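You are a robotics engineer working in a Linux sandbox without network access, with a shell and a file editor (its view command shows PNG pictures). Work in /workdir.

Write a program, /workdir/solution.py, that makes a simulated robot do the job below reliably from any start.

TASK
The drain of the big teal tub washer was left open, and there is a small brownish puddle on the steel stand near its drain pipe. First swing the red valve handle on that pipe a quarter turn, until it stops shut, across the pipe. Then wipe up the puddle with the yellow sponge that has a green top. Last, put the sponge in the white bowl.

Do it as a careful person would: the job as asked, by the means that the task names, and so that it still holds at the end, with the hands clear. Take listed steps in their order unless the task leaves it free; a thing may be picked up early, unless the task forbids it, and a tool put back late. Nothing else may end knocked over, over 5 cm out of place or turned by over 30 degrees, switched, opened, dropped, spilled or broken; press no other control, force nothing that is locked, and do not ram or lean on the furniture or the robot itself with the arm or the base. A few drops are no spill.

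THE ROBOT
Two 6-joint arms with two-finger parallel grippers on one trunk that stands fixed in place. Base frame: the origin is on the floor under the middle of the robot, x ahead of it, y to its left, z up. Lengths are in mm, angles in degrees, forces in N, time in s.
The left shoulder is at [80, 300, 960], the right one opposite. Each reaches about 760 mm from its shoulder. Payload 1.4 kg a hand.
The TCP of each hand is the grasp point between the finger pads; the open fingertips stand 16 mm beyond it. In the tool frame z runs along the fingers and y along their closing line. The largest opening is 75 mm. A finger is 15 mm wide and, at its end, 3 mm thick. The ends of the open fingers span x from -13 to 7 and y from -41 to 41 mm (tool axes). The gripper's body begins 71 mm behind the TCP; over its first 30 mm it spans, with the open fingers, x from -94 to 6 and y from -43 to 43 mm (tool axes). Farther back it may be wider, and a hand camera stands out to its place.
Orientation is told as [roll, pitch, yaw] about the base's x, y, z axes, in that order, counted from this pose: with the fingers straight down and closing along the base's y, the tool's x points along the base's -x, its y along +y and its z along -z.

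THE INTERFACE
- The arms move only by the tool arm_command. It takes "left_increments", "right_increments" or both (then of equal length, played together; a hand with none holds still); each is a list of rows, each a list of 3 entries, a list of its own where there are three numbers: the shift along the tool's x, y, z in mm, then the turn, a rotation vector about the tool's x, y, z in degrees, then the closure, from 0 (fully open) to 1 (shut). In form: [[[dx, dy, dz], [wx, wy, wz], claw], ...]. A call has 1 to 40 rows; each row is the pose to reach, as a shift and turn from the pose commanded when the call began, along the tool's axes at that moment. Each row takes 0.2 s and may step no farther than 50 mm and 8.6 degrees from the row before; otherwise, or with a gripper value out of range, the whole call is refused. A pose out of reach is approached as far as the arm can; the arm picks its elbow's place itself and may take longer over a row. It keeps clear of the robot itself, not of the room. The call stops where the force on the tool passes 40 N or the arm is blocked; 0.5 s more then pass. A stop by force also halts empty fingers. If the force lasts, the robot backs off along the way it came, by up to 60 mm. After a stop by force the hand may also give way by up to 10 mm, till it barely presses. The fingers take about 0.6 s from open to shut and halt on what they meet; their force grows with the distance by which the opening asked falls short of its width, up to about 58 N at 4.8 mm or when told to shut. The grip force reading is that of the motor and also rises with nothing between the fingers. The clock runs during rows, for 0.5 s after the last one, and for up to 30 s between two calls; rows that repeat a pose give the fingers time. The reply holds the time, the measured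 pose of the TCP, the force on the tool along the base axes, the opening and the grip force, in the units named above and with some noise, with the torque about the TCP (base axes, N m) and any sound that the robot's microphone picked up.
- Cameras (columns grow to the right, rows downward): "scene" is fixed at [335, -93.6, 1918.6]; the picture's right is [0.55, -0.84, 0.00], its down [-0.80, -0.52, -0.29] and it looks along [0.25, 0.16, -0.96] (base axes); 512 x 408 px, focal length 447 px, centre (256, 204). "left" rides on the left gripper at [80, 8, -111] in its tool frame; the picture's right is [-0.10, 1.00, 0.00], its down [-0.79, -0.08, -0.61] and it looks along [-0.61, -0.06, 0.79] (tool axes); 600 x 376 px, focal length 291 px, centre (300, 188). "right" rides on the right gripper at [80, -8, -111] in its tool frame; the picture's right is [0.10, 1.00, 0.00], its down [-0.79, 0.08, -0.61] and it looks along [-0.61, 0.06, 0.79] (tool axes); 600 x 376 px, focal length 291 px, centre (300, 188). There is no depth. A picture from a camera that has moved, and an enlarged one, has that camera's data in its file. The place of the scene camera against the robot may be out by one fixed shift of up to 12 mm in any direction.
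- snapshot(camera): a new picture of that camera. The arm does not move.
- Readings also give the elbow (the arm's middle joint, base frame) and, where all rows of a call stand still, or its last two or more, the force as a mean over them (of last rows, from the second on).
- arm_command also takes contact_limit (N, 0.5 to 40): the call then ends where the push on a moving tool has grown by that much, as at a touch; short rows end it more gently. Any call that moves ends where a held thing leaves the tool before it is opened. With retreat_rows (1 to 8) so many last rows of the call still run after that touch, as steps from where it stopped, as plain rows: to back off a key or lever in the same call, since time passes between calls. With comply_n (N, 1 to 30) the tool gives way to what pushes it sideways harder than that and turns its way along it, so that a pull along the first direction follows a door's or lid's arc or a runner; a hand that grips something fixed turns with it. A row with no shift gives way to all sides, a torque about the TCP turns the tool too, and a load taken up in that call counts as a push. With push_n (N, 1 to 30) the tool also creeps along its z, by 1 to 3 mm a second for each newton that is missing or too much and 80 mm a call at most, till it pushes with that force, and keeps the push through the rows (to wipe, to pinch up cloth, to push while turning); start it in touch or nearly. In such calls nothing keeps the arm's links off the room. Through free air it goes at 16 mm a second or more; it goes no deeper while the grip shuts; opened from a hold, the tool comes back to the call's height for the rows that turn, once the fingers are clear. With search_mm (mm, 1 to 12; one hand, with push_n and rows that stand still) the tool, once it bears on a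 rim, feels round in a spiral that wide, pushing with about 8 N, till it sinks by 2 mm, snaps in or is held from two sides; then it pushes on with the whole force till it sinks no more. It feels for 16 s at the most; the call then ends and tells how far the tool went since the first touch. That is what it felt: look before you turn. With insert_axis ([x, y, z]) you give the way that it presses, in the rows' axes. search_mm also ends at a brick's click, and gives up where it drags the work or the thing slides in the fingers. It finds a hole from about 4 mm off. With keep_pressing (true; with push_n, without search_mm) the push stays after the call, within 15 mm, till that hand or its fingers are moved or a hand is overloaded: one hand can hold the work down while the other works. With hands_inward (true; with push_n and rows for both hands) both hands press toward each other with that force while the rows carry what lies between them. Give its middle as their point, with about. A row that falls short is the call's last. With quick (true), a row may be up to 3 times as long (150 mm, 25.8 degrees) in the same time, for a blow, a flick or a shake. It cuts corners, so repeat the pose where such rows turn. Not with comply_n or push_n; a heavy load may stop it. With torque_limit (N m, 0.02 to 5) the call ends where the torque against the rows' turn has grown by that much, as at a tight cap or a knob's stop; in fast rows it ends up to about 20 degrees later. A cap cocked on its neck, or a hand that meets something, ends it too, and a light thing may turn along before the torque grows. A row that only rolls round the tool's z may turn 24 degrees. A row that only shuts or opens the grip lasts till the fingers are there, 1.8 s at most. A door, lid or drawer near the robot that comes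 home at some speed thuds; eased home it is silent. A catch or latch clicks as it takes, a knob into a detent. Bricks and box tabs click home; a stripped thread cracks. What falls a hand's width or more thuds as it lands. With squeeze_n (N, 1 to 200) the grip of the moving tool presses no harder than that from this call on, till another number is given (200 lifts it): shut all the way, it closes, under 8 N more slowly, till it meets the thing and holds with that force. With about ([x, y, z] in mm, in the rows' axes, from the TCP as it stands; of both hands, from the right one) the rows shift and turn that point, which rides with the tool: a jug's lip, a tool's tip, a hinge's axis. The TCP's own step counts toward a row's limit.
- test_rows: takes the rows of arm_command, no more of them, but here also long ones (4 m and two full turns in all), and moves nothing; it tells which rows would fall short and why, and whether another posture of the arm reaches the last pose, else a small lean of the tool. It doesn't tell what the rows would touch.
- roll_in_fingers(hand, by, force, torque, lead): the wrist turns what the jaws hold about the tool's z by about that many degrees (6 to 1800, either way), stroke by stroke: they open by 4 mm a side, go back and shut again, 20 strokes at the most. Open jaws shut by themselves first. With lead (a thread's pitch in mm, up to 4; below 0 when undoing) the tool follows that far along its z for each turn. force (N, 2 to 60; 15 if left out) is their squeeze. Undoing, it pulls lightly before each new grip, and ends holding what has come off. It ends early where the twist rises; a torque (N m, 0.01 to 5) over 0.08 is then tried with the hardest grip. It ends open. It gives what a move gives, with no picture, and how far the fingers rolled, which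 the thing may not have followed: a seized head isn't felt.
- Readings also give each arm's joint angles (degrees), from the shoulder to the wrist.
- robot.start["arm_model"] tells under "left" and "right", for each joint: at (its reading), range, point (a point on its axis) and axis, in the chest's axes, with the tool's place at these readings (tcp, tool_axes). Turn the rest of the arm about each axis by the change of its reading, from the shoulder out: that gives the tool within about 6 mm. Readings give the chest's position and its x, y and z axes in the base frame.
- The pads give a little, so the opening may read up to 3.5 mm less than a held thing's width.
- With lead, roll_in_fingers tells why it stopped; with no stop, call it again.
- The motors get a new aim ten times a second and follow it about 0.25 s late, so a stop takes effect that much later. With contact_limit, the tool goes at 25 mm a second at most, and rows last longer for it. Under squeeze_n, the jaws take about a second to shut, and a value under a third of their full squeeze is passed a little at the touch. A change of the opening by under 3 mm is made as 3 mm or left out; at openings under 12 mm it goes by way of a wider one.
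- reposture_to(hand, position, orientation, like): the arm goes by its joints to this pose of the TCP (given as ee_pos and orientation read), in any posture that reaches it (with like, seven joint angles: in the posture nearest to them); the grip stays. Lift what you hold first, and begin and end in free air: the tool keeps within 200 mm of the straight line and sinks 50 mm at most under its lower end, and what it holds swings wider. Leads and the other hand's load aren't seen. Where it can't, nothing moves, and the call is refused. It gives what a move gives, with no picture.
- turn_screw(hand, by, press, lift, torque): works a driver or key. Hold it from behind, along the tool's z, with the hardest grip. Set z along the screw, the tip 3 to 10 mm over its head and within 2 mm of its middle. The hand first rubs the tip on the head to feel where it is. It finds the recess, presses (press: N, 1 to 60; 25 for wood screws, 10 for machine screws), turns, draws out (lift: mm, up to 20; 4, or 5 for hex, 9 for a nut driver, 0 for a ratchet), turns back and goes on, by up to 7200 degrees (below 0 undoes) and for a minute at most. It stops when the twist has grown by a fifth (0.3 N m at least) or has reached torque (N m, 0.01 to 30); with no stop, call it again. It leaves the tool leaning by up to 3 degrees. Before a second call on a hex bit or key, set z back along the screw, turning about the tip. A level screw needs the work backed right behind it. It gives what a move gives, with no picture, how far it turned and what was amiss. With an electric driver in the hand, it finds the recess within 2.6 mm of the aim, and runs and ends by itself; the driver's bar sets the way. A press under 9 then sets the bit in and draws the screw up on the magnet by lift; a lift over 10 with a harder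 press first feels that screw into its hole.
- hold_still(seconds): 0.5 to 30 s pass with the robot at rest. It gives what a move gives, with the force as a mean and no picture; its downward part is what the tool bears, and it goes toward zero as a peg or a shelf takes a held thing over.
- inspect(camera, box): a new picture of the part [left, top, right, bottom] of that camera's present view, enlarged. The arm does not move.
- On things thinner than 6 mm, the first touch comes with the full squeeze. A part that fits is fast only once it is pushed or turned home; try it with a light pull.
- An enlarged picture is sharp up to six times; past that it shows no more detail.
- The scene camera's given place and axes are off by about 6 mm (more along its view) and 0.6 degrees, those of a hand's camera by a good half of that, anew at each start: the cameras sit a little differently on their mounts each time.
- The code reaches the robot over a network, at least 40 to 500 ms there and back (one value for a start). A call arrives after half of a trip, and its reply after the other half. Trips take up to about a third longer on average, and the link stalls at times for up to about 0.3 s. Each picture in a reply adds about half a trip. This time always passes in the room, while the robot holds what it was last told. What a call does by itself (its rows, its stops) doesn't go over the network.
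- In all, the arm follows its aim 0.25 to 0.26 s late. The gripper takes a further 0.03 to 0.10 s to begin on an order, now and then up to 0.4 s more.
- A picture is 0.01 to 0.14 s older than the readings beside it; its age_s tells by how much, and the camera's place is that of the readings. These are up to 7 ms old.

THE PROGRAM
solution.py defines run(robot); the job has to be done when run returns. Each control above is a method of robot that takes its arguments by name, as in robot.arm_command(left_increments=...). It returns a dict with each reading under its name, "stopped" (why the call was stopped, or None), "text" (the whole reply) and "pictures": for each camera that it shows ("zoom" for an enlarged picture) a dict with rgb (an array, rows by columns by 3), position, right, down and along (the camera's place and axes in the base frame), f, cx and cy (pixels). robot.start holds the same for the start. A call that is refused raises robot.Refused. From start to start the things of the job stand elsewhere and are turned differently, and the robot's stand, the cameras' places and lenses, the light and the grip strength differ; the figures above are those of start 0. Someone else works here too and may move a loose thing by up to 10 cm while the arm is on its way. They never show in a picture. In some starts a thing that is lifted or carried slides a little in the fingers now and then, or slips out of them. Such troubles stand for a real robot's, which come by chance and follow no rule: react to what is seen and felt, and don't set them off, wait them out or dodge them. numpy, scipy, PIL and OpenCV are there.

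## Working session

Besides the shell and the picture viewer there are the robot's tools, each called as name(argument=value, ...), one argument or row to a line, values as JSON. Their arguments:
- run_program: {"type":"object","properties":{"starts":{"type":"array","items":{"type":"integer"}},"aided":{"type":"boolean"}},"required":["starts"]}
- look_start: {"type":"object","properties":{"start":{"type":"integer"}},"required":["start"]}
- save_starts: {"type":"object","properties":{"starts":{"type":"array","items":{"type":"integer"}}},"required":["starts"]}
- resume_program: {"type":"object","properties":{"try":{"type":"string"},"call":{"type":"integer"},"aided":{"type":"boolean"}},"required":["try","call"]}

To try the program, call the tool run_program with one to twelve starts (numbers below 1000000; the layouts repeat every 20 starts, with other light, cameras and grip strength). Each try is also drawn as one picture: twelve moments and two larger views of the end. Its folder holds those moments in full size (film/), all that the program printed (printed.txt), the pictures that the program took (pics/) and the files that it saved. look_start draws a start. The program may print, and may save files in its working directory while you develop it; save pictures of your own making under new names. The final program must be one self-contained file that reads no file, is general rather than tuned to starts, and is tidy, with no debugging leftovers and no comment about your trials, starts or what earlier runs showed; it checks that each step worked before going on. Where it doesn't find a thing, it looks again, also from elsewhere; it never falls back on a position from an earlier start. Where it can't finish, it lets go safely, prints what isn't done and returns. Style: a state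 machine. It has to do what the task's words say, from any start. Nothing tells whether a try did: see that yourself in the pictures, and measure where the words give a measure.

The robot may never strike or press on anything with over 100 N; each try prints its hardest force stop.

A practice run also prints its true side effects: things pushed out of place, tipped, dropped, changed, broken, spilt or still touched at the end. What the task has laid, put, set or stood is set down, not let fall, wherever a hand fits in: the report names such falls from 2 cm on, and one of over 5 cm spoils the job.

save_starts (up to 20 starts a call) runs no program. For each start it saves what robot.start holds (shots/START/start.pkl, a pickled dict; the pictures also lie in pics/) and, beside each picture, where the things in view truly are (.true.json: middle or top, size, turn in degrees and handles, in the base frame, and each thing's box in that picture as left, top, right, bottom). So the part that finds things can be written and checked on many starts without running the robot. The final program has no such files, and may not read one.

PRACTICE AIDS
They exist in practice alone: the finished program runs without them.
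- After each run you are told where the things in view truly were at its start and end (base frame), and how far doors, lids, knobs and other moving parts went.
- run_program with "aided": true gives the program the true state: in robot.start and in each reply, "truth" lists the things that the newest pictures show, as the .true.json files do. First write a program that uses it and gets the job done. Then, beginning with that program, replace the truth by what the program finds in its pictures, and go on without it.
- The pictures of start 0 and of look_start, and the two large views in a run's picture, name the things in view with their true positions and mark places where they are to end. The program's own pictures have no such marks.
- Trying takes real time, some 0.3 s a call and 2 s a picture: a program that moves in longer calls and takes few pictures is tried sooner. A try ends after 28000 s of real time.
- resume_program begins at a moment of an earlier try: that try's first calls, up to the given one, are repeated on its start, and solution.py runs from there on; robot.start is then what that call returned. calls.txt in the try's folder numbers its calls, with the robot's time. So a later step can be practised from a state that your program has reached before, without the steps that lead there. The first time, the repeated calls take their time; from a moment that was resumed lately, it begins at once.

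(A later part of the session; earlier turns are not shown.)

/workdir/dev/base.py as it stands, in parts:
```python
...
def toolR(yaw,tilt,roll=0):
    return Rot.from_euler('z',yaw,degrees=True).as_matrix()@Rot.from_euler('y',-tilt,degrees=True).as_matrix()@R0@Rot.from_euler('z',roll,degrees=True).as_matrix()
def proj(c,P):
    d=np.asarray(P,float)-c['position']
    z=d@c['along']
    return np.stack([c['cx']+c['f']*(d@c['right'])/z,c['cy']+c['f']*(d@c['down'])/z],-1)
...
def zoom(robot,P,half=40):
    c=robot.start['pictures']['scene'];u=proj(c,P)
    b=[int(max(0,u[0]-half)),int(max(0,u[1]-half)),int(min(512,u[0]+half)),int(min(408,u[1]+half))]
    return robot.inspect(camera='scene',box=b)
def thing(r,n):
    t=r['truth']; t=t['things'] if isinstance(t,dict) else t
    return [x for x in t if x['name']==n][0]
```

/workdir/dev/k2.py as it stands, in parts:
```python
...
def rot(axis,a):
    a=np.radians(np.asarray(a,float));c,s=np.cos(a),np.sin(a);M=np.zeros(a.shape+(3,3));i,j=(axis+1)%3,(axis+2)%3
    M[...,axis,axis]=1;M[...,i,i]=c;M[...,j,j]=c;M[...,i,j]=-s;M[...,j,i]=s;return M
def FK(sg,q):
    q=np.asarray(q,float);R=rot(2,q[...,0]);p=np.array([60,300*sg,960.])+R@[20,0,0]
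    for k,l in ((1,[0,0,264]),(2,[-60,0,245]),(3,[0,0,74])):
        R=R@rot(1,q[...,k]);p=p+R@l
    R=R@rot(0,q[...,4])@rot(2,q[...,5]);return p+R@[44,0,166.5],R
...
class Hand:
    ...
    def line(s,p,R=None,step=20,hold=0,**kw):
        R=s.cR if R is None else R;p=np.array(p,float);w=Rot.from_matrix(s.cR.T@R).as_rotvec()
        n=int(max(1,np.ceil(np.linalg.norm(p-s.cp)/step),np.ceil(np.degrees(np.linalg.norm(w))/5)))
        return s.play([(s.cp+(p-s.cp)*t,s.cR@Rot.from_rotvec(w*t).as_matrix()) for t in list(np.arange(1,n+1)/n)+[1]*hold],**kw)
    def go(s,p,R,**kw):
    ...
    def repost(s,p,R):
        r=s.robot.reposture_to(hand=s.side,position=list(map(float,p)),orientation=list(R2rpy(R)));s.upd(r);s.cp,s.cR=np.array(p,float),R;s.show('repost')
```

View /workdir/pics/a.png

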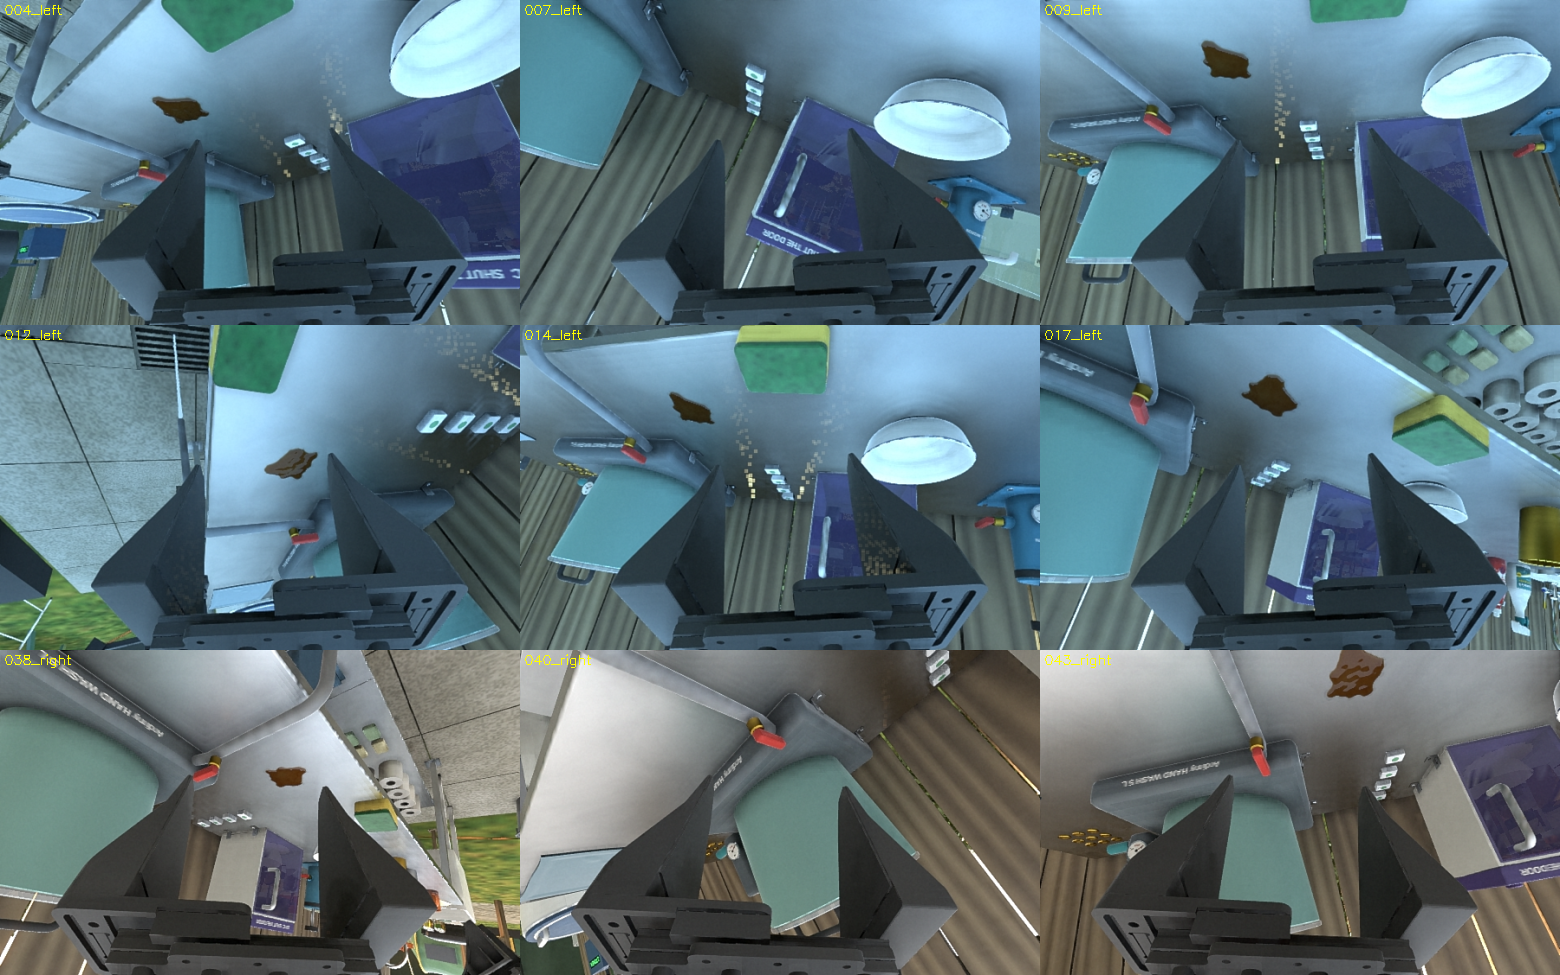

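```bash
cd /workdir; cat > dev/fit1.py <<'EOF'
import pickle,sys,json;sys.path.insert(0,'dev')
exec(open('dev/base.py').read());exec(open('dev/k2.py').read())
from scipy.optimize import least_squares
np.set_printoptions(suppress=True,linewidth=200,precision=1)
def wb(im):
    im=im.astype(float);g=np.median(np.log(im+3)-np.log(im+3).mean(2,keepdims=True),axis=(0,1));return im/np.exp(g)
def blobs(m,amin=15):
    n,lab,st,c=cv2.connectedComponentsWithStats(m.astype(np.uint8));return [(c[i]+.5,st[i]) for i in range(1,n) if st[i,4]>=amin and st[i,0]>0 and st[i,1]>0 and st[i,0]+st[i,2]<m.shape[1]]
def boxpts(c,s,yaw):
    g=np.array([[a,b,d] for a in(-.5,.5) for b in(-.5,.5) for d in(-.5,.5)])*s;return g@rot(2,yaw).T+c
def cen(u):
    M=cv2.moments(cv2.convexHull(np.float32(u)*64));return np.array([M['m10'],M['m01']])/M['m00']/64,M['m00']/4096
def load(run,s):
    L=pickle.load(open(run+'/log.pkl','rb'));T={x['name']:x for x in json.load(open(f'shots/{s}/pics/000_scene.true.json'))['things']}
    piv=np.array(T['washer drain valve']['pivot']);piv[2]=0
    c=np.array(T['sponge']['corners']);e1=c[1]-c[0];e2=c[2]-c[1]
    if np.hypot(*e1[:2])<np.hypot(*e2[:2]): e1=e2
    sp=np.array(T['sponge']['centre']);sp[2]=890.5
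    M={'h':boxpts(piv+[23,0,924],[54,12,8],0),'s':boxpts(sp,[88,58,7],np.degrees(np.arctan2(e1[1],e1[0]))),'p':boxpts(piv+[-45,130,862],[40,40,0],0),'t':boxpts(piv+[170,230,876],[10,10,0],0)}
    for e in L:
        im=wb(e['pic']['rgb']);r,g,b=im[...,0],im[...,1],im[...,2];e['obs']={}
        ms={'h':(r>1.7*g)&(r>1.6*b)&(r>70)&(g<1.3*b),'s':(g>1.35*r)&(g>1.25*b),'p':(r>1.2*g)&(g>1.2*b)&(r<150),'t':(g>1.15*r)&(g>1.08*b)}
        for k in 'hspt':
            if ((M[k]-e['pic']['position'])@e['pic']['along']).min()<30:continue
            u,A=cen(proj(e['pic'],M[k]))
            if k=='p':A*=1.8
            B=[x for x in blobs(ms[k],5) if np.linalg.norm(x[0]-u)<45 and (.7<x[1][4]/A<1.4 or k=='t' and .2<x[1][4]/A<2)]
            if k=='t':
                B=sorted(B,key=lambda x:x[0][1])[:1] if len(B)>=3 else []
            if B: e['obs'][k]=min(B,key=lambda x:np.linalg.norm(x[0]-u))[0]
    return L,M
if __name__=='__main__':
  for run,s in [('runs/003_start0',0),('runs/003_start7',7),('runs/003_start9',9)]:
    L,M=load(run,s)
    for side,sg in(('left',1),('right',-1)):
        E=[e for e in L if e['side']==side]
        def res(x,prior=True):
            out=[]
            for e in E:
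                p,R=FK(sg,e['q']+x[:6]);c=dict(e['pic']);A=R@Rot.from_rotvec(x[6:9],degrees=True).as_matrix()@e['R'].T
                c['position']=p+R@(e['R'].T@(c['position']-e['p'])+x[9:12])
                for k in('right','down','along'):c[k]=A@c[k]
                for k,u in e['obs'].items(): out+=list(cen(proj(c,M[k]+(np.r_[x[12:14],0] if k=='p' else 0)))[0]-u)
            return np.r_[out,x[:6]/2,x[6:9]/.3,x[9:12]/2,x[12:14]/20] if prior else np.array(out)
        o=least_squares(res,np.zeros(14),diff_step=None,x_scale=1,loss='soft_l1',jac=lambda x:np.array([(res(x+d*.05)-res(x-d*.05))/.1 for d in np.eye(14)]).T)
        r=res(o.x,False);print(s,side,'n',len(r)//2,'before',np.median(abs(res(0*o.x,False))).round(1),'after',np.median(abs(r)).round(2),np.percentile(abs(r),90).round(1),o.x)
        print('   tcp err',[ (FK(sg,e['q']+o.x[:6])[0]-e['p']).round().tolist() for e in E[:5]])
EOF
python3 dev/fit1.py
```

```text
0 left n 22 before 6.2 after 0.59 1.8 [ 1.1  0.2  1.4 -1.1  1.8 -0.8  0.2  0.   0.   0.5 -1.2 -1.5 16.3  7.2]
   tcp err [[2.0, 3.0, -8.0], [1.0, 4.0, -8.0], [3.0, 2.0, -8.0], [2.0, 3.0, -8.0], [1.0, 1.0, -7.0]]
0 right n 13 before 5.1 after 0.43 1.1 [-0.3 -0.5  0.4  0.5 -0.1  4.   0.1  0.4  0.   0.2  0.5  2.3 13.3  7.3]
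   tcp err [[-6.0, -0.0, -0.0], [-0.0, -2.0, 2.0], [-2.0, -1.0, 2.0], [-4.0, 0.0, 2.0], [-1.0, -1.0, 1.0]]
7 left n 24 before 11.7 after 0.56 1.8 [-0.   0.5  0.6 -0.7  0.1  4.3  0.   0.2  0.1  1.5 -1.7 -6.7 15.1  7. ]
   tcp err [[2.0, 2.0, -7.0], [1.0, 2.0, -8.0], [4.0, 1.0, -6.0], [1.0, 2.0, -8.0], [5.0, -1.0, -5.0]]
7 right n 11 before 8.3 after 0.65 3.6 [-1.   1.1 -0.7  0.3 -1.5  4.   0.  -0.1  0.1  0.2 -4.  -3.6 16.9  6.9]
   tcp err [[2.0, -2.0, -4.0], [3.0, -1.0, -5.0], [3.0, -1.0, -4.0], [2.0, -1.0, -6.0], [-1.0, -4.0, -7.0]]
9 left n 27 before 4.9 after 0.61 1.3 [-0.8 -0.1  0.3 -0.6 -1.6  2.4 -0.3 -0.1 -0.   0.2  3.5 -1.  14.6  9.3]
   tcp err [[2.0, -1.0, 1.0], [1.0, 0.0, -1.0], [1.0, 0.0, -0.0], [1.0, -1.0, -1.0], [2.0, -1.0, 2.0]]
9 right n 9 before 14.7 after 0.53 0.9 [-1.1  0.6  0.7  0.4 -1.5 -0.1  0.2  0.4  0.1  3.8 -2.1  0.7 21.9 17.4]
   tcp err [[-2.0, -5.0, -11.0], [-2.0, -4.0, -9.0], [-2.0, -5.0, -9.0], [-1.0, -4.0, -9.0], [-2.0, -5.0, -10.0]]
```

```bash
cd /workdir; cat > dev/quiet.py <<'EOF'
import builtins
_f=open('log.txt','w')
def print(*a,**k): builtins.print(*a,file=_f,flush=True)
EOF
cat > dev/e3.py <<'EOF'
def run(robot):
    log=[];H=Hand(robot,'left');H.line(H.cp+[0,0,90]);H.repost([430,300,1060],toolR(0,40))
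    c=robot.start['pictures']['scene']
    p=np.array([660,150,1150.]);d=p-[120,0,0]-c['position'];d/=np.linalg.norm(d)
    z=np.array([.97,-.2,0]);z-=d*(z@d);z/=np.linalg.norm(z)
    for claw,R in ((0,np.c_[d,np.cross(z,d),z]),(1,np.c_[d,np.cross(z,d),z]),(1,np.c_[np.cross(d,z),d,z])):
        H.claw=claw;H.go(p,R);H.line(p,hold=3)
        r=zoom(robot,p-R@[10,0,110],105);log.append((H.p,H.R,r['pictures']['zoom']))
    H.go([400,400,1100],toolR(20,50))
    for n in ('sponge','enamel bowl','washer drain valve'): zoom(robot,thing(robot.start,n)['centre'],42)
    pickle.dump(log,open('log.pkl','wb'))
EOF
cat dev/quiet.py dev/base.py dev/k2.py dev/e3.py > solution.py
```

```text
(no output)
```

run_program(
  starts=[5],
  aided=true,
)

```text
start 5: the program ran to its end; ended at 21 s after 15 calls; force stops 0; side effects: sponge was laid on the spill, not wiped over it; picture: runs/004_start5/film.png
truly, at the start (base frame, mm): washer drain valve middle [723.0, -130.0, 919.0], turned to 90.0 degrees (shut 0.0, open 90.0); sponge middle [788.0, 101.0, 878.0]; enamel bowl middle [635.0, 188.0, 890.0], turned 104.0 degrees; steel beaker middle [640.0, 550.0, 912.0], turned -180.0 degrees; blue flannel middle [683.0, -622.0, 865.0], its own corners [[583.0, -518.0, 865.0], [577.0, -715.0, 865.0], [776.0, -722.0, 865.0], [781.0, -525.0, 865.0]], 100% lying open
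truly, at the end (base frame, mm): washer drain valve middle [723.0, -130.0, 919.0], turned to 90.0 degrees (shut 0.0, open 90.0); sponge middle [788.0, 101.0, 878.0]; enamel bowl middle [635.0, 188.0, 890.0], turned 104.0 degrees; steel beaker middle [640.0, 550.0, 912.0], turned -180.0 degrees; blue flannel middle [683.0, -622.0, 865.0], its own corners [[583.0, -518.0, 865.0], [577.0, -715.0, 865.0], [776.0, -722.0, 865.0], [781.0, -525.0, 865.0]], 100% lying open
truly, parts that move: washer drain valve turns from 0 (shut) to 90 (open) degrees: 90 at the start, 90 to 90 on the way, 90 at the end; steriliser door turns from 0 (shut) to 105 (open) degrees: 0 at the start, 0 to 0 on the way, 0 at the end
```

```bash
cd /workdir; cat runs/004_start5/log.txt | cut -c1-150; python3 - <<'EOF'
import pickle,sys;sys.path.insert(0,'dev')
from base import *
L=pickle.load(open('runs/004_start5/log.pkl','rb'));ims=[]
for k,(p,R,c) in enumerate(L):
    S=2.2;z=np.arange(int(350*S))/S-300;a=np.arange(int(240*S))/S-120;Z,A=np.meshgrid(z,a)
    P=np.stack([A,0*A,Z],-1) if k==2 else np.stack([0*A-20,A,Z],-1)
    u=proj(c,p+P@R.T).astype(np.float32)-.5;o=cv2.remap(c['rgb'][:,:,::-1],u[...,0],u[...,1],cv2.INTER_CUBIC);o=(255*(o/255)**.7).astype(np.uint8)
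    for v in range(-300,50,20): cv2.line(o,(int((v+300)*S),0),(int((v+300)*S),8 if v%100 else 999),(0,255,255),1);cv2.putText(o,str(v),(int((v+300)*S),20),0,.33,(0,255,255))
    for v in range(-120,120,20): cv2.line(o,(0,int((v+120)*S)),(8 if v%60 else 999,int((v+120)*S)),(0,255,255),1);cv2.putText(o,str(v),(10,int((v+120)*S)),0,.33,(0,255,255))
    ims.append(o)
import glob
zs=[cv2.resize(cv2.imread(f),(385,264)) for f in sorted(glob.glob('runs/004_start5/pics/*zoom.png'))[3:]]
ims.append(np.vstack([np.hstack(zs[:2]),np.hstack([zs[2],zs[2]*0])]))
cv2.imwrite('pics/a.png',np.vstack([np.hstack(ims[:2]),np.hstack(ims[2:])]))
EOF
```

```text
 l t 1.7 at [397.6 303.9 970.3] err [-0.5  0.9 -5.1] [-0.   0.9  0.1] dq [ 0.2  0.7  0.3 -0.2 -0.   0. ] F [-0.6 -0.6 -1.8] w 75.0 0.1 None []
repost l t 2.9 at [ 430.6  301.4 1064. ] err [0.6 1.4 4. ] [ 0.2 -0.3  0.1] dq [ 0.1  0.1 -0.8  0.4 -0.1  0.1] F [1.7 1.4 3.3] w 75.0 0.1 None []
 l t 5.8 at [ 659.7  150.8 1152. ] err [-0.3  0.8  2. ] [-0.4 -0.1  0. ] dq [ 0.2 -0.  -0.4  0.2  0.2 -0.3] F [ 8.9 -1.9  4.8] w 75.0 0.1 None []
 l t 7.4 at [ 659.8  150.3 1151.1] err [-0.2  0.3  1.1] [-0.3 -0.   0.1] dq [ 0.1  0.1 -0.3  0.2  0.2 -0.3] F [ 3.1 -0.7  2. ] w 75.0 0.0 None []
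 l t 9.1 at [ 659.7  150.1 1150.8] err [-0.3  0.1  0.8] [-0.2  0.   0.2] dq [ 0.1 -0.  -0.2  0.2  0.  -0.2] F [-5.6  1.7 -2.5] w 0.0 38.6 None []
 l t 10.6 at [ 659.7  150.4 1150.9] err [-0.3  0.4  0.9] [-0.2  0.   0.2] dq [ 0.1 -0.  -0.2  0.2  0.  -0.2] F [-3.2  1.  -1.9] w 0.0 38.4 None []
 l t 14.3 at [ 662.   147.9 1141.3] err [ 2.  -2.1 -8.7] [ 0.7  1.  -0.1] dq [-0.3  1.  -0.6  0.8 -0.3  0.4] F [ 6.7 -0.7  4.4] w 0.0 38.7 None []
 l t 15.9 at [ 661.9  148.  1141.2] err [ 1.9 -2.  -8.8] [ 0.7  1.1 -0.1] dq [-0.2  1.  -0.6  0.8 -0.3  0.4] F [ 5.9 -2.1  1.8] w 0.0 38.9 None []
 l t 19.4 at [ 404.9  397.4 1102.6] err [ 4.9 -2.6  2.6] [-0.2 -0.5 -0.2] dq [-0.6  0.7 -0.8 -0.2 -0.1 -0.5] F [ 4.3 -0.2  4.3] w 0.0 38.3 None []
```

View /workdir/pics/a.png

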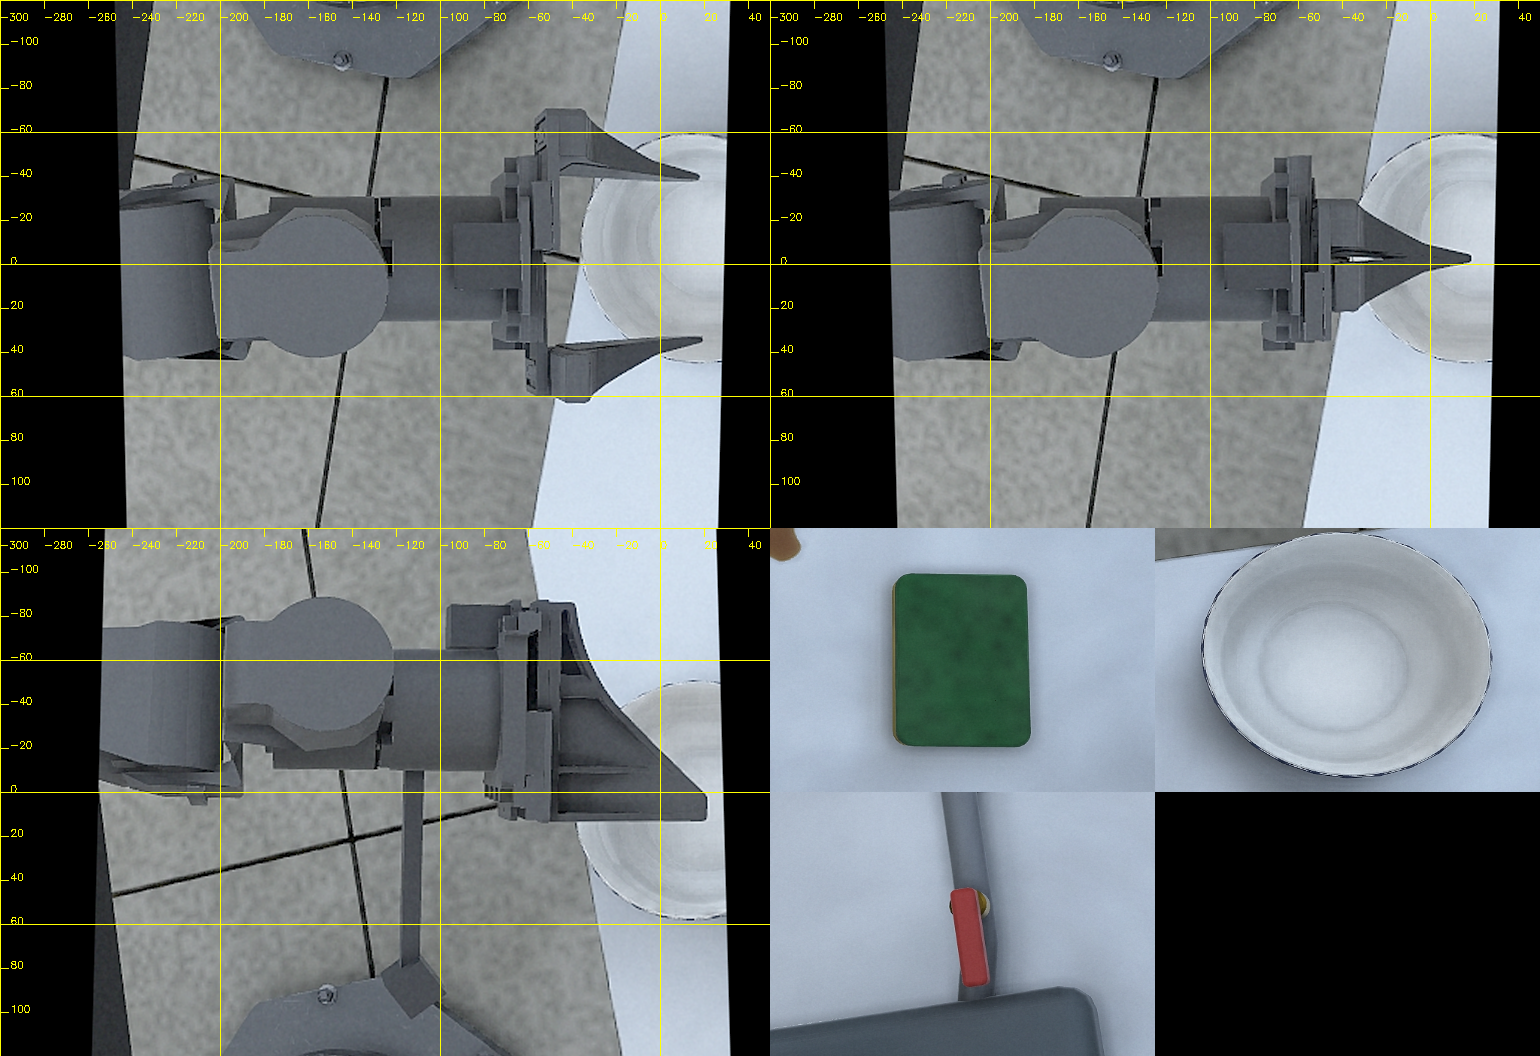

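```bash
cd /workdir; python3 - <<'EOF'
import pickle,sys,json;sys.path.insert(0,'dev')
from base import *
rows=[]
for side in('left','right'):
    ims=[]
    for s in range(10):
        d=pickle.load(open(f'shots/{s}/start.pkl','rb'));im=d['pictures'][side]['rgb'][:,:,::-1]
        a=np.vstack([im[120:200,200:260],im[120:200,350:410]]);ims.append(cv2.resize(a,None,fx=2.5,fy=2.5,interpolation=cv2.INTER_NEAREST))
    rows.append(np.hstack(ims))
cv2.imwrite('pics/a.png',np.vstack(rows))
np.set_printoptions(precision=2,suppress=True,linewidth=200)
for s in range(0,20):
    d=pickle.load(open(f'shots/{s}/start.pkl','rb'));out=[]
    for k in('scene','left','right'):
        im=d['pictures'][k]['rgb'].astype(float);l=np.log(im+3);l-=l.mean(2,keepdims=True);out+=[np.median(l,axis=(0,1))[[0,2]]]
        if k!='scene':out+=[np.median(l[345:372,200:420],axis=(0,1))[[0,2]]]
    im=d['pictures']['scene']['rgb'].astype(float);l=np.log(im+3);l-=l.mean(2,keepdims=True);im/=np.exp(np.median(l,axis=(0,1)))
    a=np.log((im[...,0]+3)/(im[...,1]+3));b=np.log((im[...,1]+3)/(im[...,2]+3))
    ms=[(a>.55)&(abs(b)<.3),(a<-.35)&(b>.2),(a>.12)&(a<.55)&(b>.25)&(im[...,0]>70)]
    if s%2==0 or s==1:print(s,*out,'|',*[np.median(im[m],0).round() for m in ms])
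EOF
```

```text
0 [-0.06  0.06] [-0.22  0.17] [-0.26  0.21] [ 0.02 -0.03] [-0.01  0.01] | [91. 34. 33.] [33. 62. 40.] [85. 60. 40.]
1 [-0.09  0.08] [-0.   -0.02] [-0.05  0.05] [-0.07  0.07] [-0.04  0.04] | [119.  55.  55.] [49. 89. 59.] [107.  82.  48.]
2 [-0.09  0.08] [ 0.   -0.01] [-0.02  0.03] [-0.01  0.  ] [-0.04  0.04] | [115.  48.  48.] [46. 83. 54.] [105.  73.  45.]
4 [-0.06  0.07] [-0.03  0.01] [-0.04  0.04] [-0.03  0.01] [-0.06  0.06] | [133.  60.  57.] [50. 90. 60.] [116.  91.  51.]
6 [-0.07  0.05] [-0.04  0.04] [-0.05  0.05] [-0.05  0.02] [-0.11  0.1 ] | [117.  46.  42.] [52. 91. 63.] [97. 72. 42.]
8 [-0.08  0.09] [-0.05  0.05] [-0.09  0.1 ] [-0.1  0.1] [-0.13  0.14] | [146.  62.  60.] [49. 89. 59.] [103.  79.  47.]
10 [-0.1   0.11] [-0.05  0.05] [-0.05  0.05] [-0.05  0.06] [-0.07  0.08] | [147.  65.  64.] [51. 93. 63.] [110.  87.  50.]
12 [-0.04  0.04] [-0.1   0.09] [-0.1   0.09] [-0.01 -0.  ] [-0.08  0.07] | [148.  71.  71.] [54. 96. 65.] [125. 101.  57.]
14 [-0.05  0.05] [ 0.01 -0.02] [-0.03  0.03] [-0.02  0.01] [-0.04  0.03] | [120.  47.  45.] [48. 87. 57.] [109.  78.  53.]
16 [-0.06  0.06] [ 0.02 -0.01] [0.01 0.01] [-0.04  0.03] [-0.06  0.06] | [147.  64.  60.] [46. 84. 56.] [112.  88.  50.]
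18 [-0.02  0.03] [-0.   -0.02] [-0.02  0.01] [-0.06  0.04] [-0.07  0.05] | [121.  53.  50.] [44. 79. 51.] [110.  79.  53.]
```

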